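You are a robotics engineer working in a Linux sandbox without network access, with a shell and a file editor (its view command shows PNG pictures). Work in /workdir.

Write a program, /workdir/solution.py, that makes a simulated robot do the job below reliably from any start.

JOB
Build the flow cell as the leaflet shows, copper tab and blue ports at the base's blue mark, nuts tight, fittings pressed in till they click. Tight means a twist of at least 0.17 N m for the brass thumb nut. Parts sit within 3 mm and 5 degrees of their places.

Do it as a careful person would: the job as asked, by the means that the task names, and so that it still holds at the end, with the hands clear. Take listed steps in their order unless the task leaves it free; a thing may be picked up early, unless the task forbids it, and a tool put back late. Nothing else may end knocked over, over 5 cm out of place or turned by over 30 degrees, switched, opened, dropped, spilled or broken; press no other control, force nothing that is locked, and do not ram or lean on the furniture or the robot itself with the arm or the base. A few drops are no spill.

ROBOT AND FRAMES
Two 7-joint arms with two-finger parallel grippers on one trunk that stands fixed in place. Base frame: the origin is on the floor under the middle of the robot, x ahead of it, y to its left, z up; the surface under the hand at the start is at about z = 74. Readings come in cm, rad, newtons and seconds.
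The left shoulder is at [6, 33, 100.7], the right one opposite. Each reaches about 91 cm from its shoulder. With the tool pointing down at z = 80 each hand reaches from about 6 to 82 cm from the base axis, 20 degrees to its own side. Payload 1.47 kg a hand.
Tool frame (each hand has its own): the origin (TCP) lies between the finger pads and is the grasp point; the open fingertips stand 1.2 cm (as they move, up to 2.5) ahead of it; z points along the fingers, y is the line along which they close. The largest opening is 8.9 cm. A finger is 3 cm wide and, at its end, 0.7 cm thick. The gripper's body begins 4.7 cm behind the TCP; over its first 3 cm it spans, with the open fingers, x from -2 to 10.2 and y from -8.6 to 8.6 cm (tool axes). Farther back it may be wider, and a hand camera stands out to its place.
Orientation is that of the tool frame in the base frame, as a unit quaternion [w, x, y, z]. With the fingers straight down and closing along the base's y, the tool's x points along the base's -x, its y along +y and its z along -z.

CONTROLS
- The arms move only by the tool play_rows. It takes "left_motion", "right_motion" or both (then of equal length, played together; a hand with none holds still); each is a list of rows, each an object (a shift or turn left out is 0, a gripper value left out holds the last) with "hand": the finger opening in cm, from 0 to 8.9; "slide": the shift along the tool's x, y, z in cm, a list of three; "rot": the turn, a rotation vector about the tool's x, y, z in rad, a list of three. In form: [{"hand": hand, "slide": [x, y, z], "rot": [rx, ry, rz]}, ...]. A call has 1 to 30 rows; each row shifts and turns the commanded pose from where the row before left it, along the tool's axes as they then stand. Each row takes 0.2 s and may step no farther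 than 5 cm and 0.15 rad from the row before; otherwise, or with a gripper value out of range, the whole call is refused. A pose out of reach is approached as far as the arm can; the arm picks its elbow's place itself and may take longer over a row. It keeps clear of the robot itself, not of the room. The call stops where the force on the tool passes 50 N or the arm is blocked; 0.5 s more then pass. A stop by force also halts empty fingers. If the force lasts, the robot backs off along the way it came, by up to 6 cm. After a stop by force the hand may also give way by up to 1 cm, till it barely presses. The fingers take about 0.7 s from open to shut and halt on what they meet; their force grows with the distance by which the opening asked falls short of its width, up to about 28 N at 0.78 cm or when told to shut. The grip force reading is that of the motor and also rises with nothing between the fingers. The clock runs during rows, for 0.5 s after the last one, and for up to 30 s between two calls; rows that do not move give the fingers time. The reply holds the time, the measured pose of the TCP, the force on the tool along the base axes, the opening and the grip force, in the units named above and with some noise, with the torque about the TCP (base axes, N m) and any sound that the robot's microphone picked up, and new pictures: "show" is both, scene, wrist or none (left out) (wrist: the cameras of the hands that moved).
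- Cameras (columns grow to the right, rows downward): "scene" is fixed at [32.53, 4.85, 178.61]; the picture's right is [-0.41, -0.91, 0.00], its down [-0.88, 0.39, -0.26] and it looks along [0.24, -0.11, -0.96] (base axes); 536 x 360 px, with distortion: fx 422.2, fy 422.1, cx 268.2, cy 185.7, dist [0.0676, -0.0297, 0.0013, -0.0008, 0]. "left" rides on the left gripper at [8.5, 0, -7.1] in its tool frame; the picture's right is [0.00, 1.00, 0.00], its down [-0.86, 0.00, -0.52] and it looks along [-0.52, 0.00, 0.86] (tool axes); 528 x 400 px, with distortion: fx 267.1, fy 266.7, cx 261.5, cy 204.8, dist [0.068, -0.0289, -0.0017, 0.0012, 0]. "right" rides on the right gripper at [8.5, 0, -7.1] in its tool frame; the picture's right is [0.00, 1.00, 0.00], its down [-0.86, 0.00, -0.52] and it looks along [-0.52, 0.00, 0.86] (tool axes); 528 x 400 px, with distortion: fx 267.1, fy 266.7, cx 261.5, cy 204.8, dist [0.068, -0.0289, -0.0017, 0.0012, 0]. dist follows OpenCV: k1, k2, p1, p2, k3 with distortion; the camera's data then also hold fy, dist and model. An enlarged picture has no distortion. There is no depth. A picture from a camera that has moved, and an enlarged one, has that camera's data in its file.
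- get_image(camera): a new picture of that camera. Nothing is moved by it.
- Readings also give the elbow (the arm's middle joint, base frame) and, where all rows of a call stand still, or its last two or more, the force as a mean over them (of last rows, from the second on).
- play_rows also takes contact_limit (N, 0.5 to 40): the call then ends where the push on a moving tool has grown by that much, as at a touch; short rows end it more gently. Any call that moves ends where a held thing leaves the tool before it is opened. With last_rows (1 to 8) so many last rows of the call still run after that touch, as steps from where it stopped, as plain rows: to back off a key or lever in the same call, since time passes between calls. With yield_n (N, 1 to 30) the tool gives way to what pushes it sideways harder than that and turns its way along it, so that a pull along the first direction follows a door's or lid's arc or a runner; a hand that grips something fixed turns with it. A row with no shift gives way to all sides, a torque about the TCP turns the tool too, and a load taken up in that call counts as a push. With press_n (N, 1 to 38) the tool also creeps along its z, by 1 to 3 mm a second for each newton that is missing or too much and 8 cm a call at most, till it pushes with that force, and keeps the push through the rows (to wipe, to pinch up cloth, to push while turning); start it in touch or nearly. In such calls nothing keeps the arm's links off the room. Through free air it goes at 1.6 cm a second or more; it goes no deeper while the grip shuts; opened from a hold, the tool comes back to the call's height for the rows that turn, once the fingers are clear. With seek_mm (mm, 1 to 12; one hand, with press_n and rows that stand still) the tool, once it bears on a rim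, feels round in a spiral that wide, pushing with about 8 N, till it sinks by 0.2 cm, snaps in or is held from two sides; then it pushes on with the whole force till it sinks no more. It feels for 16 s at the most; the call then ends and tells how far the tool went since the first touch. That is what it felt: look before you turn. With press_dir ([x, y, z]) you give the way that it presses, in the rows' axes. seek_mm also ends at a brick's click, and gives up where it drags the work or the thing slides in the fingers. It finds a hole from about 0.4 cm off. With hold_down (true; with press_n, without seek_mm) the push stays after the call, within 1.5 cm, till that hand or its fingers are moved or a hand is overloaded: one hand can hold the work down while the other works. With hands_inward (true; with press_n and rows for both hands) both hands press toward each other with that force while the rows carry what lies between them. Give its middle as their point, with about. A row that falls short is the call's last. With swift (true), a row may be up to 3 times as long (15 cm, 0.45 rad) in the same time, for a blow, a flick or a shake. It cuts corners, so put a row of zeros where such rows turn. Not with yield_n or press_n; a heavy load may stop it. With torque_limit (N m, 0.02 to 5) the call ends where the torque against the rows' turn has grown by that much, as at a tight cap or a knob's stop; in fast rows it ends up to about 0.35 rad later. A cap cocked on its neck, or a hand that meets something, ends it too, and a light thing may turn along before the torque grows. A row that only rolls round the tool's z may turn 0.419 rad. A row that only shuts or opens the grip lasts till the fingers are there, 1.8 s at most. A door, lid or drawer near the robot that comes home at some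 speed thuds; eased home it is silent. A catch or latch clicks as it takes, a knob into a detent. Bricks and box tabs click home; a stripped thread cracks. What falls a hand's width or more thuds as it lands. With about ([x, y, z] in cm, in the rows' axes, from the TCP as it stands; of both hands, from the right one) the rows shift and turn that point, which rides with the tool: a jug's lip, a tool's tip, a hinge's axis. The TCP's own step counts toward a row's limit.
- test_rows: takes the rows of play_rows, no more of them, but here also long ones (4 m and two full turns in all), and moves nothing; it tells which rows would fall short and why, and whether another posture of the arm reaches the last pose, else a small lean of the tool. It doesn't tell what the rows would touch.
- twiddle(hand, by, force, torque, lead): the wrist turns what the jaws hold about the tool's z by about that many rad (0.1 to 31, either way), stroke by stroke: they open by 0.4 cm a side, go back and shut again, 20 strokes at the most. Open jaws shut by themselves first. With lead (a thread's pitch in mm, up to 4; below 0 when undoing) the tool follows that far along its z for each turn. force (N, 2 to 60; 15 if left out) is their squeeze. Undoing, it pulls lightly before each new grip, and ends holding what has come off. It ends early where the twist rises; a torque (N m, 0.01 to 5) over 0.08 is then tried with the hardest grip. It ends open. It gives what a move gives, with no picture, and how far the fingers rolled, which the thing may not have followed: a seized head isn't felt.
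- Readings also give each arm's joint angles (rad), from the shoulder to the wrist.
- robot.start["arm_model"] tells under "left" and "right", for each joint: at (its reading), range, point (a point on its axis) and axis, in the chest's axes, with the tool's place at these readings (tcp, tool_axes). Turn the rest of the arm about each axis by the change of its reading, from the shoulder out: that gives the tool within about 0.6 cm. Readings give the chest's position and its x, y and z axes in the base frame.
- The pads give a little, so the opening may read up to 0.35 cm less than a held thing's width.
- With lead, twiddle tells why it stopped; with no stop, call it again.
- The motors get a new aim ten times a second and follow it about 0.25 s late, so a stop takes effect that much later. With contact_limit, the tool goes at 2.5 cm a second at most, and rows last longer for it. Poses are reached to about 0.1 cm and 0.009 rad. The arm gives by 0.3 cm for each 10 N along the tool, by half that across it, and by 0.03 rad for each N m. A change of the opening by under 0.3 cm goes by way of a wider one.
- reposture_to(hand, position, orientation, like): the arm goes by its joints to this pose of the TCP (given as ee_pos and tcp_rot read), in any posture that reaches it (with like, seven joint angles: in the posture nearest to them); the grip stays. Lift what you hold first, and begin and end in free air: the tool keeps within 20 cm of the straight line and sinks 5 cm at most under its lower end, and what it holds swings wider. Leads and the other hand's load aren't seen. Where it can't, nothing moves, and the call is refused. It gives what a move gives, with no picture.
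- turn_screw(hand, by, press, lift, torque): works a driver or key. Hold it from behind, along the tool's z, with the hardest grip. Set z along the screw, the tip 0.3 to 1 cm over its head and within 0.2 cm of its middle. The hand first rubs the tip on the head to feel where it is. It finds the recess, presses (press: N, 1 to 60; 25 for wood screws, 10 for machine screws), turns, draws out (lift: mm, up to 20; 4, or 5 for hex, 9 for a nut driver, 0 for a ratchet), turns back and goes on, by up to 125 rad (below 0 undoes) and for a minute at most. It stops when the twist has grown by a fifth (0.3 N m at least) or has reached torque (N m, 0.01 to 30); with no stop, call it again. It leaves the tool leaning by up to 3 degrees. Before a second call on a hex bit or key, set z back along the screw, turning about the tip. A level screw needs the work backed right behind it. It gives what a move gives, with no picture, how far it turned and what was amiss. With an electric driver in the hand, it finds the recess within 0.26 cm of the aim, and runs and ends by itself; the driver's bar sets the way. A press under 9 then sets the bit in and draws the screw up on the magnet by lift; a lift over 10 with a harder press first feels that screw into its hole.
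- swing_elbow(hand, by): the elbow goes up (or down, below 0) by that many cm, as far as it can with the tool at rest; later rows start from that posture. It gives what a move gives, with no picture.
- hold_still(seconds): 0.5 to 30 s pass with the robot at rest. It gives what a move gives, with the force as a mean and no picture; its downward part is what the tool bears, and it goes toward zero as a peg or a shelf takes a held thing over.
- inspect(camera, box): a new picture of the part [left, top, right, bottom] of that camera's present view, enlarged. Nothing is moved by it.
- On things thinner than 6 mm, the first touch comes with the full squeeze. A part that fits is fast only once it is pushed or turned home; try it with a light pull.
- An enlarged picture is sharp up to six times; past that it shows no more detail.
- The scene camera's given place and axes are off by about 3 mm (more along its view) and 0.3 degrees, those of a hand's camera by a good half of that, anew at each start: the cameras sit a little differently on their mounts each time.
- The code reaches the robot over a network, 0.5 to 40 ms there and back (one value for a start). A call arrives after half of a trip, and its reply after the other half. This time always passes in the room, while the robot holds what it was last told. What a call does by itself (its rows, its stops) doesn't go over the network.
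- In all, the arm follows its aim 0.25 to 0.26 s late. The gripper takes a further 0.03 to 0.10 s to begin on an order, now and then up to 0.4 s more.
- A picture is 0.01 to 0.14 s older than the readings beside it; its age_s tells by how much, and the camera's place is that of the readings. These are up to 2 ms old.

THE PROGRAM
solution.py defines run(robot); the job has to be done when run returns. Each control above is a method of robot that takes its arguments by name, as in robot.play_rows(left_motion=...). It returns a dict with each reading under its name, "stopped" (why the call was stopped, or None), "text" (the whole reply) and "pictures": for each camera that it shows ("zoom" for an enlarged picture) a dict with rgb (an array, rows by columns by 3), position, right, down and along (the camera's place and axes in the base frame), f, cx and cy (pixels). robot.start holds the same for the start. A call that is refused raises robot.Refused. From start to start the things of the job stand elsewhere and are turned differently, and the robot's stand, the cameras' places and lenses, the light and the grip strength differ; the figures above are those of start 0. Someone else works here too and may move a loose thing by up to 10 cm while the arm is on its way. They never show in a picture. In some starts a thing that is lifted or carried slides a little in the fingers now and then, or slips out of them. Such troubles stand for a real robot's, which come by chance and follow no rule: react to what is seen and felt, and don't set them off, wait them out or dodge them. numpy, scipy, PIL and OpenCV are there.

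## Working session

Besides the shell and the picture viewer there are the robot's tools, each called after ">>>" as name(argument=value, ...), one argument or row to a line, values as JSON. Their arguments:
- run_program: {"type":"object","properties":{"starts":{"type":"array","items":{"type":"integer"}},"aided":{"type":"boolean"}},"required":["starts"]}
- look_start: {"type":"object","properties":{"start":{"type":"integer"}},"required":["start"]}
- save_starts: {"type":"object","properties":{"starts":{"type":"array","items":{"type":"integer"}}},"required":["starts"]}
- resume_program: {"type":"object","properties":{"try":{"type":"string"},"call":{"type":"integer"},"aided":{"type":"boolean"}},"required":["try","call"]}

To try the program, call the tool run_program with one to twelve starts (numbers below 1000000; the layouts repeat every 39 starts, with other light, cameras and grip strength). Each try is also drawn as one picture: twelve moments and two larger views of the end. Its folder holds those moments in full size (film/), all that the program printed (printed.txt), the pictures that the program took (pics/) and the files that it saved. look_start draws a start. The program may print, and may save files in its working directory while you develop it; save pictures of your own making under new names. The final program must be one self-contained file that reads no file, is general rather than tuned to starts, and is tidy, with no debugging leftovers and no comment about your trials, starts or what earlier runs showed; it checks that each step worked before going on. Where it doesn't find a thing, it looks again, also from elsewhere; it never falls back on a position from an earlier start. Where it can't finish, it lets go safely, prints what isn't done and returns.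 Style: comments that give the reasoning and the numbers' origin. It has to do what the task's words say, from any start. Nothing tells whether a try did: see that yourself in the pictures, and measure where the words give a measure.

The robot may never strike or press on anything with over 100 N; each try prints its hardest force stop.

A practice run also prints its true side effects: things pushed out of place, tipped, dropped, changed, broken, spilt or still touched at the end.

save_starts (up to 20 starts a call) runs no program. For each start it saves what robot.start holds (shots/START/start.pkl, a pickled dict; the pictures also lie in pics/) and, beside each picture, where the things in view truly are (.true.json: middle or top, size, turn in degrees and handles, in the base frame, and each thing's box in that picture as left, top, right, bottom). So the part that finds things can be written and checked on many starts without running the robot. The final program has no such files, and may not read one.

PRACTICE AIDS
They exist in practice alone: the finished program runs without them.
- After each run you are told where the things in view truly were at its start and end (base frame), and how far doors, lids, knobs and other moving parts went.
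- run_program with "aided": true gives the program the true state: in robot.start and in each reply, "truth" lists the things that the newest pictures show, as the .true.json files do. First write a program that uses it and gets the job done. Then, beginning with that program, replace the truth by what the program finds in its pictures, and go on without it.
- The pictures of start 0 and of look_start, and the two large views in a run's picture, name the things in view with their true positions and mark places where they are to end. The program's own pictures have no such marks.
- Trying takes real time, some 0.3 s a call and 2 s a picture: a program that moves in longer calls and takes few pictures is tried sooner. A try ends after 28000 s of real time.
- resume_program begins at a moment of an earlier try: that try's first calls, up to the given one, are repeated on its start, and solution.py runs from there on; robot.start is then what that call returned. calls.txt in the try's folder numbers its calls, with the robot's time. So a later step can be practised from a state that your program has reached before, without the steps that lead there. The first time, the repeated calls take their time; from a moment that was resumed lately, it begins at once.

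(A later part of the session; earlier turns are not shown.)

```bash
cd /workdir; cat src/p1_shapes.py
```

```text
"""Builds the flow cell that the leaflet shows.

The right hand does the assembly; the left hand only brings parts that the right one cannot
reach.  Parts are found by fitting models of their edges to the hand cameras' pictures: roughly
in a survey from above, exactly from close by before each grasp, and once more in the fingers.
Lengths are in cm, angles in rad, forces in N; poses are 4 x 4 matrices in the base frame.
"""
import functools
import itertools
import re

import cv2
import numpy as np
from scipy import fft, ndimage
from scipy.spatial.transform import Rotation

TABLE = 74.0
DEG = np.pi / 180


class Trouble(Exception):
    """A step did not work out; the text says what was seen or felt."""


# ---------------------------------------------------------------------------------------------
# Poses
# ---------------------------------------------------------------------------------------------

def pose(x=0.0, y=0.0, z=0.0, yaw=0.0):
    c, s = np.cos(yaw), np.sin(yaw)
    return np.array([[c, -s, 0, x], [s, c, 0, y], [0, 0, 1, z], [0, 0, 0, 1.0]])


def step(shift=(0, 0, 0), turn=(0, 0, 0)):
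    """The pose made of a shift and a rotation vector."""
    T = pose(*shift)
    T[:3, :3] = cv2.Rodrigues(np.asarray(turn, float))[0]
    return T


def inverse(T):
    return np.linalg.inv(T)


def place(T, points):
    return np.asarray(points, float) @ T[:3, :3].T + T[:3, 3]


def difference(A, B):
    """Shift and rotation vector that lead from pose A to pose B, in A's axes."""
    D = inverse(A) @ B
    return np.r_[D[:3, 3], Rotation.from_matrix(D[:3, :3]).as_rotvec()]


def heading(T):
    return np.arctan2(T[1, 0], T[0, 0])


def tilt(T):
    return np.arccos(np.clip(T[2, 2], -1, 1))


def apart(A, B):
    """Distance of two poses as seen from above."""
    return np.linalg.norm(A[:2, 3] - B[:2, 3])


def raised(T, dz):
    return pose(z=dz) @ T


def wrap(angle, period=2 * np.pi):
    return (angle + period / 2) % period - period / 2


# ---------------------------------------------------------------------------------------------
# Shapes.  All sizes were measured in enlarged hand-camera pictures.  A shape's origin is the
# middle of its foot; x runs along its length, from the blue end to the red end.
# ---------------------------------------------------------------------------------------------

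UP = np.array([0, 0, 1.0])


def rectangle(length, width, x=0.0):
    a, b = length / 2, width / 2
    return [(x - a, -b), (x + a, -b), (x + a, b), (x - a, b)]


def circle(radius, x=0.0, y=0.0, corners=16):
    angles = np.arange(corners) * 2 * np.pi / corners
    reach = radius / np.cos(np.pi / corners)  # so that the sides' middles lie on the circle
    return np.c_[x + reach * np.cos(angles), y + reach * np.sin(angles)]


class Shape:
    """The edges that a camera can see of a thing, and the blocks that it fills."""

    def __init__(self):
        self.edges = np.zeros((0, 4, 3))  # point, direction and the normals of its two faces
        self.posts = []                   # x, y, bottom z and radius, top z and radius
        self.blocks = []                  # pose of the middle, half sizes, radius of the corners

    def rim(self, corners, z, face=1, spacing=0.3):
        """The edge of a top (face=1) or bottom face; corners go anticlockwise round the solid."""
        corners = np.c_[corners, np.full(len(corners), z)]
        for a, b in zip(corners, np.roll(corners, -1, axis=0)):
            length = np.linalg.norm(b - a)
            along, count = (b - a) / length, max(1, int(length / spacing))
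            rows = [[a + (b - a) * (i + 0.5) / count, along, face * UP, np.cross(along, UP)]
                    for i in range(count)]
            self.edges = np.r_[self.edges, rows]
        return self

    def hole(self, corners, z):
        return self.rim(corners[::-1], z)

    def block(self, middle, size, rounded=0.0):
        self.blocks.append((pose(*middle), np.array(size) / 2, rounded))
        return self

    def slab(self, length, width, bottom, top, x=0.0, spacing=0.3):
        corners = rectangle(length, width, x)
        self.rim(corners, top, 1, spacing).rim(corners, bottom, -1, 2 * spacing)
        return self.block((x, 0, (bottom + top) / 2), (length, width, top - bottom))

    def post(self, x, y, bottom, top, radius, top_radius=None, corners=16):
        top_radius = top_radius or radius
        self.posts.append((x, y, bottom, radius, top, top_radius))
        self.rim(circle(top_radius, x, y, corners), top)
        return self.block((x, y, (bottom + top) / 2), (2 * radius, 2 * radius, top - bottom), radius)

    def blocks_at(self, T):
        return [(T @ B, half, rounded) for B, half, rounded in self.blocks]

    def seen_from(self, eye):
        """Points and directions of the edges that face an eye (given in the shape's frame)."""
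        points, along = self.edges[:, 0], self.edges[:, 1]
        facing = np.einsum('nfk,nk->nf', self.edges[:, 2:], eye - points).max(axis=1) > 0
        points, along = [points[facing]], [along[facing]]
        for x, y, z0, r0, z1, r1 in self.posts:
            bearing = np.arctan2(eye[1] - y, eye[0] - x)
            spread = np.arccos(min(1, r0 / (np.hypot(eye[0] - x, eye[1] - y) + 1e-9)))
            share = np.arange(0.15, z1 - z0, 0.3)[:, None] / (z1 - z0)
            for side in (bearing - spread, bearing + spread):
                out = np.array([np.cos(side), np.sin(side), 0])
                a, b = [x, y, z0] + r0 * out, [x, y, z1] + r1 * out
                points.append(a + share * (b - a))
                along.append(np.tile((b - a) / np.linalg.norm(b - a), (len(share), 1)))
        return np.concatenate(points), np.concatenate(along)


PLATE, WINDOW = (7.4, 5.0), (4.2, 3.2)
PINS = [(-3.0, 0.0), (3.0, 0.0)]
RODS = [(-4.6, -3.0), (4.6, 3.0), (4.6, -3.0), (-4.6, 3.0)]  # crosswise, to clamp evenly
PORTS = [('red', 1.45, -1.5), ('red', 1.45, 1.5), ('blue', -1.45, -1.5), ('blue', -1.45, 1.5)]
BASE_TOP, PAD_TOP, PIN_TOP, ROD_TOP = 1.6, 2.0, 6.6, 8.3
BODY = (0.9, 2.4, 0.66)  # a fitting's knurled body: bottom, top, radius; the spigot is below it
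HOLDER_TOP, HOLDER_HOLES = 1.6, (-6.75, -2.25, 2.25, 6.75)
RAIL_TOP = 1.5


def plate_shape(thickness, window=False, tab=0):
    shape = Shape().slab(*PLATE, 0, thickness)
    for x, y in PINS:
        shape.hole(circle(0.31, x, y, 10), thickness)
    if window:
        shape.hole(rectangle(*WINDOW), thickness)
    if tab:
        shape.slab(2.4, 1.6, 0, thickness, x=tab * 4.9)
    return shape


def base_shape():
    shape = Shape().slab(12.0, 8.4, 0, BASE_TOP).slab(*PLATE, BASE_TOP, PAD_TOP)
    for x, y in RODS:
        shape.post(x, y, BASE_TOP, ROD_TOP, 0.3, corners=8)
    for x, y in PINS:
        shape.post(x, y, PAD_TOP, PIN_TOP - 0.4, 0.25, corners=4)
    return shape


def end_plate_shape():
    half = [(-6, -4.2), (-3.5, -4.2), (-3.5, -2.7), (3.5, -2.7), (3.5, -4.2), (6, -4.2)]
    corners = half + [(-x, -y) for x, y in half]
    shape = Shape().rim(corners, 1.4).rim(corners, 0, -1, 0.6).block((0, 0, 0.7), (12, 5.4, 1.4))
    for x in (-4.75, 4.75):
        shape.block((x, 0, 0.7), (2.5, 8.4, 1.4))
    for x, y in RODS:
        shape.hole(circle(0.37, x, y, 10), 1.4)
    for _, x, y in PORTS:
        shape.hole(circle(1.04, x, y), 1.4).hole(circle(0.525, x, y, 10), 1.4)
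    return shape


def nut_shape():
    shape = Shape().post(0, 0, 0, 1.6, 1.23, corners=32).rim(circle(1.23, corners=24), 0, -1)
    return shape.hole(circle(0.33, corners=24), 1.6)


def fitting_shape():
    bottom, top, radius = BODY
    shape = Shape().post(0, 0, bottom, top, radius).rim(circle(radius), bottom, -1)
    shape.post(0, 0, 0, bottom, 0.3, corners=4).rim(circle(0.3, corners=12), 0, -1)
    return shape.post(0, 0, 2.9, 3.6, 0.28, 0.17).block((0, 0, 2.65), (0.4, 0.4, 0.5), 0.2)


def holder_shape():
    shape = Shape().slab(17.0, 4.0, 0, HOLDER_TOP)
    for x in HOLDER_HOLES:
        shape.hole(circle(0.37, x, 0, 8), HOLDER_TOP)
    return shape


def slot_shape():
    """The piece of the ribbed board under one plate: two rails on a thin sheet."""
    shape = Shape().block((0, 0, 0.25), (10.4, 8.4, 0.5))
    for x in (-2.4, 2.4):
        shape.block((x, 0, RAIL_TOP / 2), (0.4, 8.4, RAIL_TOP))
    return shape


def leaflet_shape(lean=34 * DEG, width=42.0, height=33.0):
    """A board that leans back from its foot, which runs along y."""
    sheet = Shape().rim(rectangle(height, width, height / 2), 0, 1, 0.7)
    sheet.block((height / 2, 0, -0.4), (height, width, 0.8))
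    T = step(turn=(0, lean - np.pi / 2, 0))
    sheet.edges, sheet.blocks = sheet.edges @ T[:3, :3].T, sheet.blocks_at(T)
    return sheet


class Kind:
    """A sort of thing.  width: between the faces by which it is held; tips: how far over its foot
    the fingertips end then; period: the turn after which it is the same again (0 if round)."""

    def __init__(self, name, shape, height, width=None, tips=None, period=np.pi, middle=None, colour=None):
        self.name, self.shape, self.height, self.width, self.tips = name, shape, height, width, tips
        self.period, self.middle, self.colour = period, middle or height / 2, colour

    def alike(self, T):
        """The poses that are as good as T."""
        turns = np.arange(0, 2 * np.pi - 1e-6, self.period or 15 * DEG)
        return [T @ pose(yaw=turn) for turn in turns]


# The tips stay just clear of the base under the first plate, of the gasket round the felt, and
# of the end plate under a nut; on a fitting they are high enough to open beside its neighbours.
BASE = Kind('base', base_shape(), BASE_TOP, 6.5, 3.2, 2 * np.pi)  # held by its two pins
COPPER = Kind('copper cathode', plate_shape(0.3, tab=-1), 0.3, 5.0, -0.33, 2 * np.pi)
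ANODE = Kind('titanium anode', plate_shape(0.3, tab=1), 0.3, 5.0, -0.33, 2 * np.pi)
GASKET = Kind('gasket', plate_shape(0.3, window=True), 0.3, 5.0, -0.33)
MEMBRANE = Kind('membrane', plate_shape(0.3, window=True), 0.3, 5.0, -0.33)
FRAME = Kind('flow frame', plate_shape(0.8, window=True), 0.8, 5.0, 0.05)
BLANK = Kind('plate', plate_shape(0.3), 0.3)  # what those five have in common
FELT = Kind('felt pad', Shape().slab(4.0, 3.0, 0, 1.0, spacing=0.15), 1.0, 3.0, 0.37, middle=0.7)
END_PLATE = Kind('end plate', end_plate_shape(), 1.4, 5.4, 0.2, 2 * np.pi)
NUT = Kind('thumb nut', nut_shape(), 1.6, 2.45, 0.3, 0, colour='brass')
FITTINGS = {colour: Kind(colour + ' fitting', fitting_shape(), 3.6, 1.27, 1.5, 0, 1.65, colour)
            for colour in ('red', 'blue')}
HOLDER = Kind('fitting holder', holder_shape(), HOLDER_TOP)
SLOT = Kind('place on the parts board', slot_shape(), RAIL_TOP)
LEAFLET = Kind('leaflet', leaflet_shape(), 0.0)
WALL = Kind('wall', Shape().block((0, -20, 40), (400, 40, 200)), 0.0)
# The apparatus left of the board, with its bottles, at the nearest that it stands to the board's
# far left place, which is this shape's origin.
APPARATUS = Kind('apparatus', Shape().block((10, 45.5, 4.1), (25, 80, 8.2))
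                 .block((13, 46.5, 12), (19, 80, 24)), 0.0)
PLATES = (COPPER, ANODE, GASKET, MEMBRANE, FRAME)

# Steps 2 to 12 of the leaflet, each with the height of its foot over the base's foot.
LAYERS = [(COPPER, 2.0), (GASKET, 2.3), (FELT, 2.3), (FRAME, 2.6), (GASKET, 3.39),
          (MEMBRANE, 3.68), (GASKET, 3.98), (FRAME, 4.27), (GASKET, 5.06), (ANODE, 5.35),
          (END_PLATE, 5.63)]
CELL_TOP = LAYERS[-1][1] + END_PLATE.height


class Thing:
    def __init__(self, kind, T, score=1.0):
        self.kind, self.T, self.score = kind, T, score

    def blocks(self):
        return self.kind.shape.blocks_at(self.T)

    def middle(self):
        return place(self.T, (0, 0, self.kind.middle))


# ---------------------------------------------------------------------------------------------
# The gripper, in its tool frame (measured in pictures from the other hand's camera)
# ---------------------------------------------------------------------------------------------

def finger_tip(opening):
    """How far the fingertips stand ahead of the TCP."""
    return float(np.interp(opening, [0, 1.2, 2.5, 5, 7, 8.9], [2.45, 2.5, 2.5, 2.28, 1.87, 1.22]))


def finger_shape(opening):
    """Each finger is a pad plate with a rib on its back, and two links that lead to the body."""
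    a, tip, shape = opening / 2, finger_tip(opening), Shape()
    for side in (-1, 1):
        shape.block((0, side * (a + 0.35), tip - 1.95), (3.0, 0.7, 3.9))
        shape.block((0, side * (a + 0.98), tip - 2.4), (1.5, 0.56, 3.0))
        shape.block((0, side * (a + 1.0), tip - 5.2), (2.8, 1.8, 2.8))
        shape.block((0, side * (a + 3.1), tip - 7.3), (1.4, 3.2, 4.0))
    return shape
```

```bash
cd /workdir; cat src/p2_vision.py
```

```text
# ---------------------------------------------------------------------------------------------
# Pictures and the fitting of shapes to them
# ---------------------------------------------------------------------------------------------

def sample(image, pixels):
    """Bilinear values of an image at an array of (column, row) pairs; 0 outside."""
    grid = np.asarray(pixels, np.float32).reshape(-1, np.shape(pixels)[-2], 2)
    values = cv2.remap(image, grid, None, cv2.INTER_LINEAR)
    return values.reshape(np.shape(pixels)[:-1] + image.shape[2:])


def edge_field(image):
    """The squared colour gradient as a vector of doubled angle, so that polarity drops out."""
    gx = cv2.Sobel(image, cv2.CV_32F, 1, 0, scale=1 / 8)
    gy = cv2.Sobel(image, cv2.CV_32F, 0, 1, scale=1 / 8)
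    return np.dstack([(gx * gx - gy * gy).mean(axis=2), (2 * gx * gy).mean(axis=2)])


def is_hidden(points, eye, blocks):
    """Which points have a block between them and the eye."""
    hidden = np.zeros(len(points), bool)
    for B, half, rounded in blocks:
        # Shrunk a little, so that a block does not hide its own edges.
        half = half - 0.04 - 0.3 * rounded * np.array([1, 1, 0])
        start = (points - B[:3, 3]) @ B[:3, :3]
        ray = (eye - points) @ B[:3, :3] + 1e-9
        a, b = (-half - start) / ray, (half - start) / ray
        enter, leave = np.minimum(a, b).max(axis=1), np.maximum(a, b).min(axis=1)
        hidden |= (enter < leave) & (leave > 0) & (enter < 1)
    return hidden


class View:
    """An enlarged (and hence undistorted) picture of a hand camera."""

    def __init__(self, picture, mount, hand_blocks):
        self.rgb = cv2.GaussianBlur(picture['rgb'].astype(np.float32), (0, 0), 0.7)
        self.field = edge_field(self.rgb)
        self.f, self.centre = picture['f'], np.array([picture['cx'], picture['cy']])
        self.size = np.array(self.rgb.shape[1::-1])
        self.given = pose(*picture['position'])
        self.given[:3, :3] = np.array([picture[k] for k in ('right', 'down', 'along')]).T
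        self.hand_blocks = hand_blocks
        self.set_mount(mount)

    def set_mount(self, mount):
        """mount: how the camera really sits, relative to the pose that comes with the picture."""
        self.T = self.given @ mount
        self.eye = self.T[:3, 3]

    def local(self, points):
        return (np.asarray(points, float) - self.eye) @ self.T[:3, :3]

    def pixels(self, points):
        X = self.local(points)
        return self.centre + self.f * X[..., :2] / np.maximum(X[..., 2:], 1e-3)

    def on_level(self, pixels, z):
        """Where the rays through some pixels meet the level z."""
        xy = (np.asarray(pixels, float) - self.centre) / self.f
        rays = np.concatenate([xy, np.ones_like(xy[..., :1])], axis=-1) @ self.T[:3, :3].T
        return self.eye + rays * (z - self.eye[2]) / rays[..., 2:]

    def frames(self, points, margin=3):
        pixels = self.pixels(points)
        return ((pixels >= margin) & (pixels < self.size - margin)).all(axis=-1)

    def shows(self, points, blocks=()):
        points = np.atleast_2d(points)
        return self.frames(points) & ~is_hidden(points, self.eye, self.hand_blocks + list(blocks))

    def colour(self, points, blocks=()):
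        """The median colour at those points that are in view, or None."""
        points = points[self.shows(points, blocks)]
        return np.median(sample(self.rgb, self.pixels(points)), axis=0) if len(points) else None


class Probe:
    """The edge strength along the normals of a shape's visible edges, in one picture, and how far
    each edge moves along its normal when the shape or the camera moves."""

    def __init__(self, view, shape, T, blocks, spread):
        points, along = shape.seen_from(place(inverse(T), view.eye))
        keep = view.shows(place(T, points), shape.blocks_at(T) + list(blocks))
        self.count = int(keep.sum())
        if not self.count:
            return
        points, along = points[keep], along[keep] @ T[:3, :3].T
        world = place(T, points)
        pixels = view.pixels(world)
        normal = (view.pixels(world + 0.01 * along) - pixels) @ [[0, 1], [-1, 0]]
        normal /= np.linalg.norm(normal, axis=1, keepdims=True) + 1e-9
        X = view.local(world)
        self.scale = view.f / X[:, 2]  # pixels per cm
        slope = self.scale[:, None] * np.c_[normal, -(normal * X[:, :2]).sum(axis=1) / X[:, 2]]
        own = slope @ view.T[:3, :3].T @ T[:3, :3]
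        self.by_pose = np.c_[own, np.cross(points, own)]
        self.by_mount = -np.c_[slope, np.cross(X, slope)]
        self.blur = np.linalg.norm(self.by_pose * spread, axis=1).mean()
        reach = int(min(2.5 * self.blur + 4, 150))
        self.offsets = np.arange(-reach, reach + 1.0)
        field = sample(view.field, pixels[:, None] + self.offsets[:, None] * normal[:, None])
        doubled = np.c_[normal[:, 0] ** 2 - normal[:, 1] ** 2, 2 * normal.prod(axis=1)]
        strength = np.sqrt(np.maximum((field * doubled[:, None]).sum(axis=2), 0))
        before, here, after = strength[:, :-2], strength[:, 1:-1], strength[:, 2:]
        self.offsets = self.offsets[1:-1]
        # Grain makes gradients of up to about 1 level a pixel; from 5 on an edge counts in full.
        self.peaks = np.where((here > before) & (here >= after), np.clip((here - 1) / 4, 0, 1), 0)
        self.exact = self.offsets + 0.5 * (after - before) / np.maximum(2 * here - before - after, 1e-6)

    def reward(self, moves):
        """How well the edges would be met after each of these changes of the pose."""
        width = 0.25 * self.blur + 0.7
        kernel = -0.5 * (np.arange(-int(3 * width), int(3 * width) + 1) / width) ** 2
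        near = np.exp(ndimage.grey_dilation(np.log(self.peaks + 1e-6), structure=kernel[None]))
        index = np.rint(self.by_pose @ moves.T - self.offsets[0]).astype(int)
        return np.take_along_axis(near, np.clip(index, 0, near.shape[1] - 1), axis=1).sum(axis=0)

    def matches(self):
        """Each edge's distance to the picture's edge that goes with it, and the trust in that."""
        width = np.maximum(0.035 * self.scale, 1.0)[:, None]
        trust = self.peaks * np.exp(-0.5 * (self.exact / width) ** 2)
        best = trust.argmax(axis=1)[:, None]
        return [np.take_along_axis(a, best, axis=1)[:, 0] for a in (self.exact, trust)]


def level_spread(shift, turn):
    """The uncertainty of a pose that is known to be level at a known height."""
    return np.array([shift, shift, 0, 0, 0, turn])


def probes_of(views, shape, T, blocks, spread):
    probes = [Probe(view, shape, T, blocks, spread) for view in views]
    return [probe for probe in probes if probe.count >= 8]


def fit(views, shape, T, spread, blocks=()):
    """The pose near T at which a shape's edges best meet those in the pictures, and the share of
    its visible edges that is found there.  spread: how far T may be off, as three shifts and
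    three turns in its own axes.  blocks: other things that may hide it."""
    spread = np.asarray(spread, float)
    draws = np.r_[np.zeros((1, 6)), np.random.default_rng(0).normal(size=(1500, 6))]
    moved = np.zeros(6)
    for shrink in 0.5 ** np.arange(6):  # a random search that narrows round by round
        probes = probes_of(views, shape, T, blocks, shrink * spread)
        if not probes:
            return T, 0.0
        moves = draws * spread * shrink
        reward = sum(p.reward(moves) for p in probes) / sum(p.count for p in probes)
        best = moves[np.argmax(reward - 0.003 * (((moved + moves) / (spread + 1e-9)) ** 2).sum(axis=1))]
        T, moved = T @ step(best[:3], best[3:]), moved + best
        if max(p.blur for p in probes) < 1.5:
            break
    for _ in range(3):  # least squares for the last fraction of a pixel
        probes = probes_of(views, shape, T, blocks, np.zeros(6))
        if not probes:
            return T, 0.0
        miss, trust = map(np.concatenate, zip(*(p.matches() for p in probes)))
        J = np.concatenate([p.by_pose for p in probes]) * spread
        # Neighbouring samples share their errors, so about ten of them count as one.
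        change = spread * np.linalg.solve(J.T @ (J * trust[:, None]) + 10 * np.eye(6),
                                          J.T @ (miss * trust) - 10 * moved / (spread + 1e-9))
        T, moved = T @ step(change[:3], change[3:]), moved + change
    return T, float(trust.mean())


def evidence(views, shape, T, blocks=()):
    """The share of a shape's visible edges that the pictures show at just this pose."""
    trust = [probe.matches()[1] for probe in probes_of(views, shape, T, blocks, np.zeros(6))]
    return float(np.concatenate(trust).mean()) if trust else 0.0


def fit_mount(views, shape, T, mount):
    """Fits a level thing's pose and the camera's mount together, from views of several sides."""
    # Each view alone tells where the thing seems to be; the mount has to explain the differences.
    seeming = [fit([view], shape, T, [0.25, 0.25, 0.15, 0, 0, 0.02])[0] for view in views]
    prior = np.r_[level_spread(1.0, 0.1), [0.15] * 3, [0.003] * 3]
    moved = np.r_[np.zeros(6), difference(np.eye(4), mount)]
    for turn in range(5):
        rows, misses, trusts = [], [], []
        for view, S in zip(views, seeming):
            at = S if turn == 0 else T
            for probe in probes_of([view], shape, at, (), np.zeros(6)):
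                miss, trust = probe.matches()
                rows.append(np.c_[probe.by_pose, probe.by_mount] * prior)
                misses.append(miss + probe.by_pose @ difference(T, at))
                trusts.append(trust)
        J, miss, trust = map(np.concatenate, (rows, misses, trusts))
        change = prior * np.linalg.solve(J.T @ (J * trust[:, None]) + 10 * np.eye(12),
                                         J.T @ (miss * trust) - 10 * moved / (prior + 1e-9))
        moved += change
        T, mount = T @ step(change[:3], change[3:6]), mount @ step(change[6:9], change[9:])
        for view in views:
            view.set_mount(mount)
    return T, mount, float(trust.mean())


class TopView:
    """The edges of several pictures, laid over each other on one level and seen from above.
    What lies on that level adds up; what lies above or below it is smeared out."""

    def __init__(self, views, z, region, cell):
        self.corner, self.z, self.cell = np.array(region[::2], float), z, cell
        x, y = np.meshgrid(np.arange(*region[:2], cell), np.arange(*region[2:], cell))
        grid = np.dstack([x, y, np.full_like(x, z)])
        total, count = np.zeros(x.shape, complex), np.zeros(x.shape)
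        for view in views:
            valid = view.frames(grid, margin=4)
            field = edge_field(sample(view.rgb, view.pixels(grid))) @ [1, 1j]
            total += valid * field / (np.abs(field) + 4.0 ** 2)  # saturates from 4 levels a cell
            count += valid
        self.shape = x.shape
        self.padded = [fft.next_fast_len(n + 160) for n in x.shape]
        self.spectrum = fft.fft2((total / np.maximum(count, 1)).astype(np.complex64), self.padded)

    def search(self, edges, yaws, least, apart_by):
        """Poses (best first) at which these edges meet the pictures' with a score over least."""
        best, best_yaw = np.full(self.shape, -1.0), np.zeros(self.shape)
        for yaw in yaws:
            R = pose(yaw=yaw)[:2, :2]
            cells = np.rint(edges[:, 0, :2] @ R.T / self.cell).astype(int)
            template = np.zeros(self.padded, np.complex64)
            np.add.at(template, (cells[:, 1], cells[:, 0]), -(edges[:, 1, :2] @ R.T @ [1, 1j]) ** 2)
            score = fft.ifft2(self.spectrum * fft.fft2(template).conj()).real / len(edges)
            score = score[:self.shape[0], :self.shape[1]]
            best_yaw[score > best] = yaw
            best = np.maximum(best, score)
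        peaks = (best > least) & (best == ndimage.maximum_filter(best, int(2 * apart_by / self.cell)))
        found = sorted(zip(best[peaks], *np.nonzero(peaks)), reverse=True)
        return [(pose(*(self.corner + self.cell * np.array([col, row])), self.z, best_yaw[row, col]), score)
                for score, row, col in found]
```

```bash
cd /workdir; cat src/p3_finding.py
```

```text
# ---------------------------------------------------------------------------------------------
# Finding the things
# ---------------------------------------------------------------------------------------------

WORK_AREA = (27, 98, -62, 31)  # the bench from its front edge to the leaflet, wall to yellow tape


def blocks_of(things):
    return [block for thing in things for block in thing.blocks()]


def patch(x, y, z, size=(0.3, 0.3, 0)):
    """A small grid of points at which to take a colour."""
    return np.array([x, y, z]) + np.array(list(itertools.product((-1, 0, 1), repeat=3))) * size


def is_coloured(rgb, name):
    """Colours are relative to the grey of the bench, so that light and colour cast drop out.
    Each bound lies about midway between what the coloured parts and the grey ones measure."""
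    r, g, b = np.moveaxis(rgb, -1, 0)
    if name == 'red':
        return (r > 1.6 * g) & (r > 1.6 * b) & (g < 1.25 * b) & (r > 0.25)
    if name == 'blue':
        return (b > 1.6 * r) & (b > 1.35 * g) & (b > 0.25)
    if name == 'brass':
        return (r > 2.0 * b) & (g > 1.5 * b) & (r > 0.25)
    return r > 1.3 * b  # orange, even where it glares


def silhouette(view, blocks, corner, size, fine=3):
    """The share of each pixel of a part of the picture that some blocks would cover."""
    angles = (np.arange(12) + 0.5) * np.pi / 6
    around = np.c_[np.cos(angles), np.sin(angles)]
    image = np.zeros((size * fine, size * fine), np.uint8)
    for B, half, rounded in blocks:
        ring = np.sign(around) * (half[:2] - rounded) + rounded * around
        points = np.concatenate([np.c_[ring, np.full(12, z)] for z in (-half[2], half[2])])
        pixels = (view.pixels(place(B, points)) - corner + 0.5) * fine - 0.5
        cv2.fillConvexPoly(image, cv2.convexHull(np.rint(pixels).astype(np.int32)), 255)
    return cv2.resize(image, (size, size), interpolation=cv2.INTER_AREA) / 255


def lying(kind, x, y, floor, yaw):
    """The pose of a round thing on its side, with the middle of its body over x, y."""
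    return pose(x, y, floor + kind.width / 2, yaw) @ step(turn=(0, np.pi / 2, 0)) @ pose(z=-kind.middle)


class Finder:
    """Finds things in a set of pictures.  What it has found hides and excludes what it seeks next."""

    def __init__(self, views, grey, known=()):
        self.views, self.grey, self.known = views, grey, list(known)

    def colour(self, points):
        """Glare only adds light, so the darkest of the views shows a thing's own colour best."""
        seen = [view.colour(points, blocks_of(self.known)) for view in self.views]
        return min((rgb / self.grey for rgb in seen if rgb is not None), key=sum, default=np.ones(3))

    def is_taken(self, point):
        """Whether a point lies in or under something that is already known."""
        return is_hidden(patch(*point), point + 100 * UP, blocks_of(self.known)).any()

    def keep(self, things, wanted):
        """Takes the best of these things, as many of each kind as are wanted and one a place."""
        kept, wanted = [], list(wanted)
        for thing in sorted(things, key=lambda thing: -thing.score):
            if thing.kind in wanted and not self.is_taken(thing.middle()):
                wanted.remove(thing.kind)
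                kept.append(thing)
                self.known.append(thing)
        return kept

    def fitted(self, kind, T, spread):
        return Thing(kind, *fit(self.views, kind.shape, T, spread, blocks_of(self.known)))

    def level_things(self, kind, foot, most):
        """Things with the outline of one kind that stand level, with their foot at a given height."""
        edges = kind.shape.edges
        edges = edges[(np.abs(edges[:, 0, 2] - kind.height - 0.2) < 0.25) & (edges[:, 2, 2] > 0)]
        size = np.linalg.norm(edges[:, 0, :2], axis=1).max()
        cell = max(0.14, size / 32)
        top = TopView(self.views, foot + kind.height, WORK_AREA, cell)
        tops = [T for T, _ in top.search(edges, np.arange(0, np.pi, 2 * cell / size), 0.33, size / 2)
                if not self.is_taken(T[:3, 3] - 0.15 * UP)]
        things = [self.fitted(kind, raised(T, -kind.height), level_spread(0.25, 0.04)) for T in tops[:most]]
        return [thing for thing in things if thing.score > 0.4]

    def foot_lines(self, length, yaw, region):
        """Long straight edges on the bench, nearest first; the others lie on what stands there."""
        edges = Shape().rim([(0, -length / 2), (0, length / 2)], 0).edges
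        top = TopView(self.views, TABLE + 0.2, region, 0.2)
        lines = top.search(edges, yaw + np.arange(-12, 12.1, 0.5) * DEG, 0.3, 0.3)
        lines = lines and top.search(edges, [heading(lines[0][0])], 0.7 * lines[0][1], 0.3)
        return sorted((T for T, _ in lines), key=lambda T: T[:2, 3] @ T[:2, 0])

    def wall(self):
        lines = self.foot_lines(30, -np.pi / 2, (30, 80, -72, -42))
        return [Thing(WALL, T @ pose(yaw=np.pi / 2)) for T in lines[:1]]

    def leaflet(self):
        # The foot line says little about where the board ends, so several places along it are tried.
        boards = [self.fitted(LEAFLET, T @ pose(y=along), [0.5, 3, 0.2, 0, 0.05, 0.01])
                  for T in self.foot_lines(42, 0, (70, 98, -50, 36))[:2] for along in (-12, -6, 0, 6, 12)]
        for board in boards:  # a board whose end is out of view has explained less
            points = place(board.T, LEAFLET.shape.edges[:, 0])
            board.score *= np.any([view.frames(points) for view in self.views], axis=0).mean() ** 0.5
        return boards

    def end_plates(self, foot):
        def rings(T):
            return sum(is_coloured(self.colour(place(T, np.c_[circle(0.78, x, y), [1.4] * 16])), name)
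                       for name, x, y in PORTS)

        return [Thing(END_PLATE, T, thing.score) for thing in self.level_things(END_PLATE, foot, 4)
                for T in (thing.T, thing.T @ pose(yaw=np.pi)) if rings(T) >= 2]

    def shown(self, corners, T):
        """How well the pictures show a rim on a thin plate's top."""
        return evidence(self.views, Shape().rim(corners, 0.3), T, blocks_of(self.known))

    def with_tab(self, kind, T):
        """T or its half turn, whichever puts the kind's tab where the pictures show one."""
        tab = rectangle(2.4, 1.6, -4.9 if kind is COPPER else 4.9)
        return max((T, T @ pose(yaw=np.pi)), key=lambda T: self.shown(tab, T))

    def sort_plate(self, T):
        """Tells the five sorts of plate apart by colour and window."""
        corners = [patch(x, y, 0.3) for x in (-2.9, 2.9) for y in (-1.5, 1.5)]
        rgb = self.colour(place(T, np.concatenate(corners)))
        if rgb.mean() < 0.8:  # gaskets measure up to 0.6 of the bench's grey, the others 1.1 or more
            return GASKET
        if self.shown(rectangle(*WINDOW), T) > 0.3:
            return MEMBRANE if is_coloured(rgb, 'orange') else FRAME
        return COPPER if is_coloured(rgb, 'orange') else ANODE

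    def plates(self, foot):
        found = []
        for thickness in (0.3, 0.8):  # a frame's top lies higher than that of the others
            for blank in self.level_things(BLANK, foot + thickness - 0.3, 14):
                kind = self.sort_plate(blank.T)
                if kind.height == thickness:
                    T = self.with_tab(kind, blank.T) if kind in (COPPER, ANODE) else blank.T
                    found.append(self.fitted(kind, raised(T, 0.3 - thickness), level_spread(0.15, 0.02)))
        return [plate for plate in found if plate.score > 0.42]

    def felts(self, foot):
        def is_dark(pad):
            spots = [patch(x, y, 1.0) for x in (-1.2, 0, 1.2) for y in (-0.8, 0.8)]
            return max(self.colour(place(pad.T, spot)).mean() for spot in spots) < 0.8

        return [pad for pad in self.level_things(FELT, foot, 12) if is_dark(pad)]

    def floor_under(self, x, y):
        """The top of what a small thing would rest on at this place."""
        tops = [B[2, 3] + half[2] for B, half, _ in blocks_of(self.known)
                if (np.abs(place(inverse(B), (x, y, TABLE))[:2]) < half[:2]).all() and B[2, 3] < TABLE + 3]
        return max(tops, default=TABLE)

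    def postures(self, kind, view, pixel):
        """The ways in which a round thing may stand and lie so that its middle shows at a pixel."""
        floor = self.floor_under(*view.on_level(pixel, TABLE + 2)[:2])
        middle = kind.middle + 0.15 * (kind is not NUT)  # the barb draws the colour's middle up
        standing = pose(*view.on_level(pixel, floor + middle)[:2], floor)
        for holder in (thing for thing in self.known if thing.kind is HOLDER and kind is not NUT):
            foot = TABLE + HOLDER_TOP - BODY[0]
            T = pose(*view.on_level(pixel, foot + middle)[:2], foot)
            if min(apart(T, holder.T @ pose(x)) for x in HOLDER_HOLES) < 0.8:
                standing = T
        x, y, _ = view.on_level(pixel, floor + kind.width / 2)
        return standing, [lying(kind, x, y, floor, yaw) @ pose(z=kind.middle - middle)
                          for yaw in np.arange(18) * 20 * DEG]

    def overlap(self, kind, T, masks):
        """How well the coloured part of a round thing covers the patches of its colour."""
        blocks = [(T @ B, half, rounded) for B, half, rounded in kind.shape.blocks if B[2, 3] > 0.6]
        middle, shares = place(T, (0, 0, kind.middle)), []
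        for view, mask in zip(self.views, masks):
            if view.shows(patch(*middle, (1, 1, 0)), blocks_of(self.known)).mean() > 0.85:
                scale = view.f / view.local(middle)[2]
                size, centre = 2 * int(2.4 * scale) + 1, np.rint(view.pixels(middle))
                model = silhouette(view, blocks, centre - size // 2, size)
                near = cv2.dilate(model, np.ones((int(0.9 * scale) | 1,) * 2))  # not its neighbours
                seen = cv2.getRectSubPix(mask, (size, size), tuple(centre)) * near + 1e-6
                # Views disagree by a few mm, so the outlines are compared with their middles joined.
                shift = np.subtract(ndimage.center_of_mass(model), ndimage.center_of_mass(seen))
                seen = ndimage.shift(seen, shift, order=1)
                share = np.minimum(model, seen).sum() / np.maximum(model, seen).sum()
                shares.append(share * np.exp(-shift @ shift / scale ** 2))
        return np.mean(shares) if shares else 0.0

    def round_thing(self, kind, view, pixel, masks):
        """The posture that best explains a patch of colour, by its edges and its outline."""
        standing, on_side = self.postures(kind, view, pixel)
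        on_side = max(on_side, key=lambda T: self.overlap(kind, T, masks))
        choices = [self.fitted(kind, standing, level_spread(0.2, 0)),
                   self.fitted(kind, on_side, [0, 0.2, 0.2, 0.1, 0, 0])]
        for thing in choices:
            thing.score = np.sqrt(thing.score) * self.overlap(kind, thing.T, masks)
        return max(choices, key=lambda thing: thing.score)

    def round_things(self, kind):
        """Nuts or fittings, upright or on their side, found by their colour."""
        masks = [is_coloured(view.rgb / self.grey, kind.colour).astype(np.uint8) for view in self.views]
        solid = blocks_of(thing for thing in self.known if thing.kind not in (HOLDER, SLOT))
        found = []
        for view, mask in zip(self.views, masks):
            _, _, sizes, centres = cv2.connectedComponentsWithStats(mask)
            for area, pixel in zip(sizes[1:, cv2.CC_STAT_AREA], centres[1:]):
                point = view.on_level(pixel, TABLE + 1.2)
                area = area * (view.local(point)[2] / view.f / kind.width) ** 2
                if 0.4 < area < 3.5 and point[1] < WORK_AREA[3] and view.shows(point, solid)[0]:
                    found.append(self.round_thing(kind, view, pixel, masks))
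        return [thing for thing in found if thing.score > 0.38]

    def again(self, thing, spread):
        """A thing fitted anew near its last pose."""
        new = self.fitted(thing.kind, thing.T, spread * np.array([1, 1, 1, 1, 1, thing.kind.period > 0]))
        if thing.kind in (COPPER, ANODE):
            new.T = self.with_tab(thing.kind, new.T)
        return new

    def blue_mark(self, T):
        """How clearly the base's label shows with its blue patch at the -x end of this pose, or
        None if the side that would bear it is not seen."""
        blocks, contrasts = BASE.shape.blocks_at(T) + blocks_of(self.known), []
        for view in self.views:
            eye = place(inverse(T), view.eye)
            ends = [view.colour(place(T, patch(x, -4.22, 1.05, (0.5, 0, 0.15))), blocks) for x in (-4.7, 4.7)]
            if -4.2 - eye[1] > 0.25 * eye[2] and all(rgb is not None for rgb in ends):
                blue, red = ((b - r) / (b + r + 0.05) for r, _, b in ends / self.grey)
                contrasts.append(min(blue, -red))
        return max(contrasts, default=None)
```

```bash
cd /workdir; cat src/p4_arm.py
```

```text
# ---------------------------------------------------------------------------------------------
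# An arm: where it can go without touching anything, and its moves
# ---------------------------------------------------------------------------------------------

CAMERA = pose(8.5, 0, -7.1)  # the hand camera in the tool frame: its right, down and forward
CAMERA[:3, :3] = np.array([[0, 1, 0], [-0.8561, 0, -0.5168], [-0.5168, 0, 0.8561]]).T
FOCAL, CENTRE, PICTURE = 267.0, np.array([262, 203]), np.array([528, 400])
TRAVEL = 90.0  # at this height of the TCP a held fitting passes 2 cm over the finished cell


def tool(yaw, pitch=0.0):
    """Fingers down with the camera on the side that yaw points to.  A positive pitch tips the
    fingers toward that side too, which brings the camera up and the wrist back."""
    return pose(yaw=yaw) @ step(turn=(np.pi, 0, 0)) @ step(turn=(0, pitch, 0))


def box_points(blocks, spacing):
    """Points on the surfaces of some blocks."""
    clouds = []
    for B, half, rounded in blocks:
        axes = [np.linspace(-h, h, int(2 * h / spacing) + 2) for h in half]
        grid = np.stack(np.meshgrid(*axes), axis=-1).reshape(-1, 3)
        grid = grid[(np.abs(grid) > half - 1e-6).any(axis=1)]
        if rounded:
            grid[:, :2] *= np.minimum(1, rounded / (np.linalg.norm(grid[:, :2], axis=1) + 1e-9))[:, None]
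        clouds.append(place(B, grid))
    return np.concatenate(clouds)


def distances(points, blocks, within=3.0):
    """Each point's distance to the nearest block (below 0 inside one), up to a limit."""
    nearest = np.full(len(points), within)
    low, high = points.min(axis=0), points.max(axis=0)
    middle, reach = (low + high) / 2, np.linalg.norm(high - low) / 2 + within
    for B, half, rounded in blocks:
        if np.linalg.norm(np.maximum(np.abs((middle - B[:3, 3]) @ B[:3, :3]) - half, 0)) < reach:
            out = np.abs((points - B[:3, 3]) @ B[:3, :3]) - half
            flat = out[:, :2] + rounded
            side = np.linalg.norm(np.maximum(flat, 0), axis=1) + np.minimum(flat.max(axis=1), 0) - rounded
            gap = np.hypot(np.maximum(side, 0), np.maximum(out[:, 2], 0))
            nearest = np.minimum(nearest, gap + np.minimum(np.maximum(side, out[:, 2]), 0))
    return nearest


@functools.lru_cache(maxsize=None)
def hand_points(opening):
    """Points on the fingers, and points on the gripper's body, the camera and its cable box."""
    body = Shape().block((0, 0, -5.1), (4.2, 10.2, 2.0)).block((0, 0, -10.5), (7.6, 10.2, 8.8))
    body.block((7.0, 0, -8.0), (6.6, 2.8, 4.2)).block((-4.6, 0, -10.3), (3.4, 3.2, 5.8))
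    return box_points(finger_shape(opening).blocks, 0.45), box_points(body.blocks, 1.0)


class Chain:
    """An arm's joints, as robot.start describes them."""

    def __init__(self, start, name):
        model, chest = start['arm_model'][name], pose(*start['chest position'])
        chest[:3, :3] = np.transpose(start['chest axes'])
        self.rest, self.limits = np.array(model['at']), np.array(model['range'])
        self.points = place(chest, model['point'])
        self.axes = model['axis'] @ chest[:3, :3].T / np.linalg.norm(model['axis'], axis=1)[:, None]
        self.tool = pose(*model['tcp'])
        self.tool[:3, :3] = Rotation.from_matrix(np.transpose(model['tool_axes'])).as_matrix()
        self.tool, self.side = chest @ self.tool, 1 if name == 'left' else -1

    def forward(self, angles):
        """The tool's pose, and each joint's place and axis."""
        T, points, axes = np.eye(4), np.zeros((7, 3)), np.zeros((7, 3))
        for i, (point, axis) in enumerate(zip(self.points, self.axes)):
            points[i], axes[i] = T[:3, :3] @ point + T[:3, 3], T[:3, :3] @ axis
            T[:3, :3] = cv2.Rodrigues(axes[i] * (angles[i] - self.rest[i]))[0] @ T[:3, :3]
            T[:3, 3] = points[i] - T[:3, :3] @ point
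        return T @ self.tool, points, axes

    def solve(self, T, swivel):
        """Joint angles for a tool pose with the elbow up and joint 3 given, or None."""
        wrist = place(T, (0, 0, -24.7)) - self.points[0]
        if np.linalg.norm(wrist) > 76:
            return None
        bend = np.interp(np.linalg.norm(wrist), [20, 60, 74], [2.8, 1.4, 0.6])
        angles = np.array([-self.side * np.arctan2(wrist[1], wrist[0]), 1.5 - 0.8 * bend, swivel, bend, 0, 1.2, 0])
        for turn in range(30):
            S, points, axes = self.forward(angles)
            if turn == 0:
                roll = S[:3, :3].T @ T[:3, :3]
                angles[6] = np.arctan2(roll[1, 0] - roll[0, 1], roll[0, 0] + roll[1, 1])
                continue
            miss = np.r_[T[:3, 3] - S[:3, 3], 30 * cv2.Rodrigues(T[:3, :3] @ S[:3, :3].T)[0][:, 0]]
            if miss @ miss < 1e-3:
                break
            J = np.r_[np.cross(axes, S[:3, 3] - points).T, 30 * axes.T] * [1, 1, 0, 1, 1, 1, 1]
            change = J.T @ np.linalg.solve(J @ J.T + 2 * np.eye(6), miss)
            angles += change * min(1, 0.4 / np.abs(change).max())
            angles[3] = max(angles[3], 0.5)  # at about 0.4 the arm is stretched straight
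        else:
            return None
        angles[6] = wrap(angles[6])
        spare = np.minimum(angles - self.limits[:, 0], self.limits[:, 1] - angles)
        # Near a straight elbow or wrist, small moves of the tool need large turns of the joints.
        return angles if spare.min() > 0.25 and angles[3] > 0.7 and abs(angles[5]) > 0.25 else None

    def balls(self, angles):
        """Centres and radii of balls that cover the arm (sized in pictures from the other hand)."""
        T, P, A = self.forward(angles)
        forearm = [P[4] - reach * A[4] for reach in (12, 20, 28)]
        across = [P[3] + side * A[3] for side in (-7, -2, 2)] + [P[4] + side * A[5] for side in (-4.5, 1)]
        centres = [(P[1] + P[2]) / 2, P[2], *forearm, forearm[2] - 7 * A[3], forearm[0] - 4 * A[5],
                   *across, P[6], place(T, (0, 0, -23))]
        return np.array(centres), 5.5

    def gap(self, angles, blocks):
        centres, radius = self.balls(angles)
        return min(distances(centres, blocks, 12.0).min(), centres[:, 2].min() - TABLE) - radius


def hand_gap(T, opening, blocks):
    """The least gap between the hand and anything else; the body gets 0.5 cm more."""
    fingers, body = (place(T, points) for points in hand_points(round(opening, 1)))
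    return min(distances(fingers, blocks).min(), distances(body, blocks).min() - 0.5,
               body[:, 2].min() - TABLE - 0.5)


def at_height(T, z):
    return raised(T, z - T[2, 3])


class Arm:
    """The moves of one arm.  Through free air it goes by its joints along a checked way; near
    things it goes in straight lines, which it keeps to about 0.03 cm when it may yield."""

    def __init__(self, robot, name, rest):
        self.robot, self.name, self.rest = robot, name, rest
        self.chain, self.mount = Chain(robot.start, name), np.eye(4)
        self.load = None  # the thing in the fingers, with its pose in the tool frame
        self.sounds = []
        self.read(robot.start)

    def read(self, reply):
        w, x, y, z = reply[self.name + '_tcp_rot']
        self.T = pose(*reply[self.name + '_ee_pos'])
        self.T[:3, :3] = Rotation.from_quat([x, y, z, w]).as_matrix()
        self.angles = np.array(reply[self.name + '_joint angles'])
        self.opening, self.stopped = reply[self.name + '_width'], reply['stopped']
        self.text = reply['text']
        for line in self.text.splitlines():
            self.sounds += re.findall('snap|click|pop', line) if line.startswith('heard') else []
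        if self.load and self.opening < self.load.kind.width - 0.5:
            lost, self.load = self.load, None
            raise Trouble(f'the {lost.kind.name} is no longer in the {self.name} hand')

    def call(self, control, **arguments):
        try:
            self.read(getattr(self.robot, control)(**arguments))
        except self.robot.Refused as refusal:
            raise Trouble(f'{control} was refused: {refusal}') from refusal

    def play(self, rows, **options):
        self.call('play_rows', **{self.name + '_motion': rows}, **options)

    def grip(self, opening):
        self.play([{'hand': float(np.clip(opening, 0, 8.9))}])

    def slide(self, T, pace=1.6, guard=None, give=10):
        """Goes straight to a pose, by pace cm a row.  With a guard (N) it ends at a touch, and
        tells whether there was one."""
        way = difference(self.T, T)
        count = int(max(np.linalg.norm(way[:3]) / pace, np.linalg.norm(way[3:]) / 0.08)) + 1
        rows = [{'slide': (way[:3] @ step(turn=way[3:] * i / count)[:3, :3] / count).tolist(),
                 'rot': (way[3:] / count).tolist()} for i in range(count)]
        for first in range(0, count, 30):
            self.play(rows[first:first + 30], yield_n=give, **({'contact_limit': guard} if guard else {}))
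            if self.stopped and not guard:
                raise Trouble(f'the {self.name} arm was stopped: {self.stopped}')
            if self.stopped:
                return True
        return False

    def rise(self, z=TRAVEL):
        if self.T[2, 3] < z - 0.5:
            self.slide(at_height(self.T, z))

    def posture(self, poses, blocks):
        """Joint angles for the first pose, in a posture that keeps off the room in all of them."""
        for swivel in np.array([0, -0.5, 0.5, -1.0, 1.0]):
            found = []
            for T in poses:
                angles = self.chain.solve(T, swivel)
                if angles is None or self.chain.gap(angles, blocks) < 2.5:
                    break
                found.append(angles)
            else:
                if np.ptp(found, axis=0).max() < 1.0:
                    return found[0]
        return None

    def way_gap(self, a, b, blocks):
        """The least gap to anything while the joints go evenly from one posture to another."""
        load = self.load and box_points(self.load.blocks(), 1.0)
        gaps = []
        for angles in np.linspace(a, b, int(np.abs(b - a).max() / 0.08) + 2):
            T = self.chain.forward(angles)[0]
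            gaps.append(min(self.chain.gap(angles, blocks) - 0.5, hand_gap(T, self.opening, blocks),
                            T[2, 3] - TABLE - 8, distances(place(T, load), blocks).min() if self.load else 9))
        return min(gaps), min(gaps[0], gaps[-1])

    def travel(self, T, blocks, angles=None):
        """Goes through free air to a pose, by way of higher ones where that is needed."""
        self.rise()
        angles = self.posture([T], blocks) if angles is None else angles
        if angles is None:
            raise Trouble(f'the {self.name} arm has no room at {T[:3, 3].round()}')
        up, down = raised(self.T, 8), raised(T, 8)
        for detour in ([], [up, down], [down], [up], [self.rest], [up, self.rest, down]):
            postures = [self.angles] + [self.posture([S], blocks) for S in detour] + [angles]
            if all(q is not None for q in postures) and all(
                    least >= min(1.0, ends - 0.2) for least, ends in
                    (self.way_gap(a, b, blocks) for a, b in zip(postures, postures[1:]))):
                break
        else:
            raise Trouble(f'the {self.name} arm has no free way to {T[:3, 3].round()}')
        for S, like in zip(detour + [T], postures[1:]):
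            x, y, z, w = Rotation.from_matrix(S[:3, :3]).as_quat().tolist()
            self.call('reposture_to', hand=self.name, position=S[:3, 3].tolist(),
                      orientation=[w, x, y, z], like=like.tolist())
            if self.stopped:
                raise Trouble(f'the {self.name} arm was stopped: {self.stopped}')

    def picture(self, box):
        reply = self.robot.inspect(camera=self.name, box=[int(edge) for edge in box])
        return View(reply['pictures']['zoom'], self.mount, finger_shape(self.opening).blocks_at(self.T))

    def look(self, points):
        """An enlarged picture that holds these points, as far as the camera sees them."""
        X = place(inverse(self.T @ CAMERA), points)
        pixels = np.clip(CENTRE + FOCAL * X[:, :2] / np.maximum(X[:, 2:], 1), 0, PICTURE)
        size = PICTURE * np.clip(((np.ptp(pixels, axis=0) + 16) / PICTURE).max(), 1 / 6, 1)
        corner = np.clip((pixels.min(axis=0) + pixels.max(axis=0) - size) / 2, 0, PICTURE - size)
        return self.picture([*corner, *(corner + size)])
```

```bash
cd /workdir; cat src/p5_plan.py
```

```text
# ---------------------------------------------------------------------------------------------
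# Choosing grasps
# ---------------------------------------------------------------------------------------------

# Pitches of the tool in degrees.  A pitched tool reaches up to 14 cm farther.  A thing taken
# lying at 55 degrees is upright at 35 degrees the other way, with the hand just off the bench.
DIRECT, FETCH, STAND_UP = (0, 8), (0, 8, 16, 24, 32, 45), (55,)


def opening_for(kind, letting_go=False):
    """Wide enough for the errors of a picture; in the cell, no wider than needed."""
    return kind.width + ((0.55 if kind.width < 2 else 1.0) if letting_go else 1.3)


def is_lying(thing):
    return tilt(thing.T) > 45 * DEG


def grasp_pose(point, lowest, yaw, pitch, width):
    """The tool pose with the fingertips' lowest corner at a given height, at which the pads
    meet a thing on a level line that has a given point for its middle."""
    tip, lean, depth = finger_tip(width), abs(pitch) + 1e-9, point[2] - lowest
    behind = min(depth * np.tan(lean), 3.9)
    ahead = min(depth / np.tan(lean), 3.0 / np.cos(lean) - behind)
    along = np.copysign(1, pitch) * (tip * np.sin(lean) - 1.5 * np.cos(lean) + (ahead - behind) / 2)
    z = lowest + tip * np.cos(lean) + 1.5 * np.sin(lean)
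    return pose(point[0], point[1], z, yaw) @ pose(x=-along) @ tool(0, pitch)


def grasps(thing, pitch):
    """The grasps of a thing with the tool pitched by that much, either way."""
    kind, middle = thing.kind, thing.middle()
    if is_lying(thing):
        axis = np.arctan2(thing.T[1, 2], thing.T[0, 2])
        points, lowest, yaws = [middle], middle[2] - kind.width / 2 + 0.1, [axis, axis + np.pi]
    else:
        lowest = thing.T[2, 3] + kind.tips - 0.3 * (kind.tips > 1 and pitch > 0)
        points, lowest = [place(thing.T, (0, 0, max(kind.middle, kind.tips + 0.4)))], max(lowest, TABLE + 0.02)
        yaws = heading(thing.T) + np.arange(0, 2 * np.pi - 1e-6, np.pi if kind.period else 15 * DEG)
        if kind in PLATES and pitch > 20 * DEG:  # off their middle, for the hand to pass something
            points += [place(thing.T, (x, 0, kind.middle)) for x in (-1.2, 1.2)]
    return [grasp_pose(point, lowest, yaw, lean, kind.width)
            for point in points for yaw in yaws for lean in {pitch, -pitch}]


class Planner:
    """Finds ways to take a thing and put it elsewhere, among the other things as they now stand."""

    def __init__(self, others):
        self.blocks, self.rated = blocks_of(others), {}

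    def rate(self, arm, T, opening):
        """What it costs to come down on a tool pose from the height of travel (infinite where that
        cannot be done), and the joint angles up there."""
        key = arm.name, (T.round(2) + 0.0).tobytes(), opening
        if key not in self.rated:
            self.rated[key] = np.inf, None
            gap = hand_gap(T, opening, self.blocks)
            if gap > 0.15 and all(hand_gap(raised(T, dz), opening, self.blocks) > 0.15 for dz in (1, 2.5, 5, 9)):
                angles = arm.posture([at_height(T, max(TRAVEL, T[2, 3])), T], self.blocks)
                if angles is not None:
                    cost = 2 * max(0, 1 - gap) + 0.3 * abs(angles[2]) + 0.1 * angles[6] ** 2
                    self.rated[key] = cost, angles
        return self.rated[key]

    def put(self, arm, kind, hold, targets):
        """The best of some targets for a thing that lies in the tool as hold says, or None."""
        def cost(target):
            return self.rate(arm, target @ inverse(hold), opening_for(kind, letting_go=True))[0]

        best = min(targets, key=cost)
        return best if cost(best) < np.inf else None

    def transfer(self, thing, targets, arms, pitches):
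        """An arm and a grasp that can bring a thing to one of the targets, or None."""
        for pitch, arm in itertools.product(pitches, arms):
            rated = [(self.rate(arm, T, opening_for(thing.kind))[0], T) for T in grasps(thing, pitch * DEG)]
            for cost, T in sorted(rated, key=lambda pair: pair[0]):
                if cost < np.inf and self.put(arm, thing.kind, inverse(T) @ thing.T, targets) is not None:
                    return arm, T
        return None

    def free_places(self, thing, slots):
        """Where a thing can be set down upright with room round it, nearest first."""
        kind = thing.kind
        turns = [pose(), pose(yaw=np.pi)] if kind.period > np.pi else [pose()]
        bench = [pose(x, y, TABLE) @ turn for x in range(36, 68, 4) for y in range(-40, 21, 4) for turn in turns]
        rails = [raised(slot.T, RAIL_TOP) @ turn for slot in slots if kind in PLATES for turn in turns]
        outline = box_points(kind.shape.blocks, 0.8)
        size = np.linalg.norm(outline[:, :2], axis=1).max()
        for T in sorted(rails, key=lambda T: apart(T, thing.T)):
            if distances(place(raised(T, 0.25), outline), self.blocks).min() > 0.2:
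                yield T
        for T in sorted(bench, key=lambda T: apart(T, thing.T)):
            if distances(place(T, [(0, 0, 0.5), (0, 0, 3)]), self.blocks, 12.0).min() > size + 3:
                yield T

    def detour(self, thing, targets, slots, arms):
        """An arm, a grasp and the poses at which to set a thing down, so that the first of the
        arms can go on from there; or None."""
        kind = thing.kind
        places = (T for T in self.free_places(thing, slots)
                  if apart(T, thing.T) > 2 or is_lying(thing)
                  if self.transfer(Thing(kind, T), targets, arms[:1], [0]))
        for T in itertools.islice(places, 8):
            way = self.transfer(thing, kind.alike(T), arms, STAND_UP if is_lying(thing) else FETCH)
            if way:
                return *way, kind.alike(T)
            if is_lying(thing):  # first lay it where there is room to get behind it
                for yaw in np.array([180, 225, 135, 270, 90]) * DEG:
                    laid = lying(kind, *T[:2, 3], TABLE, yaw)
                    way = (self.transfer(Thing(kind, laid), kind.alike(T), arms[:1], STAND_UP)
                           and self.transfer(thing, [laid], arms, FETCH))
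                    if way:
                        return *way, [laid]
        return None
```

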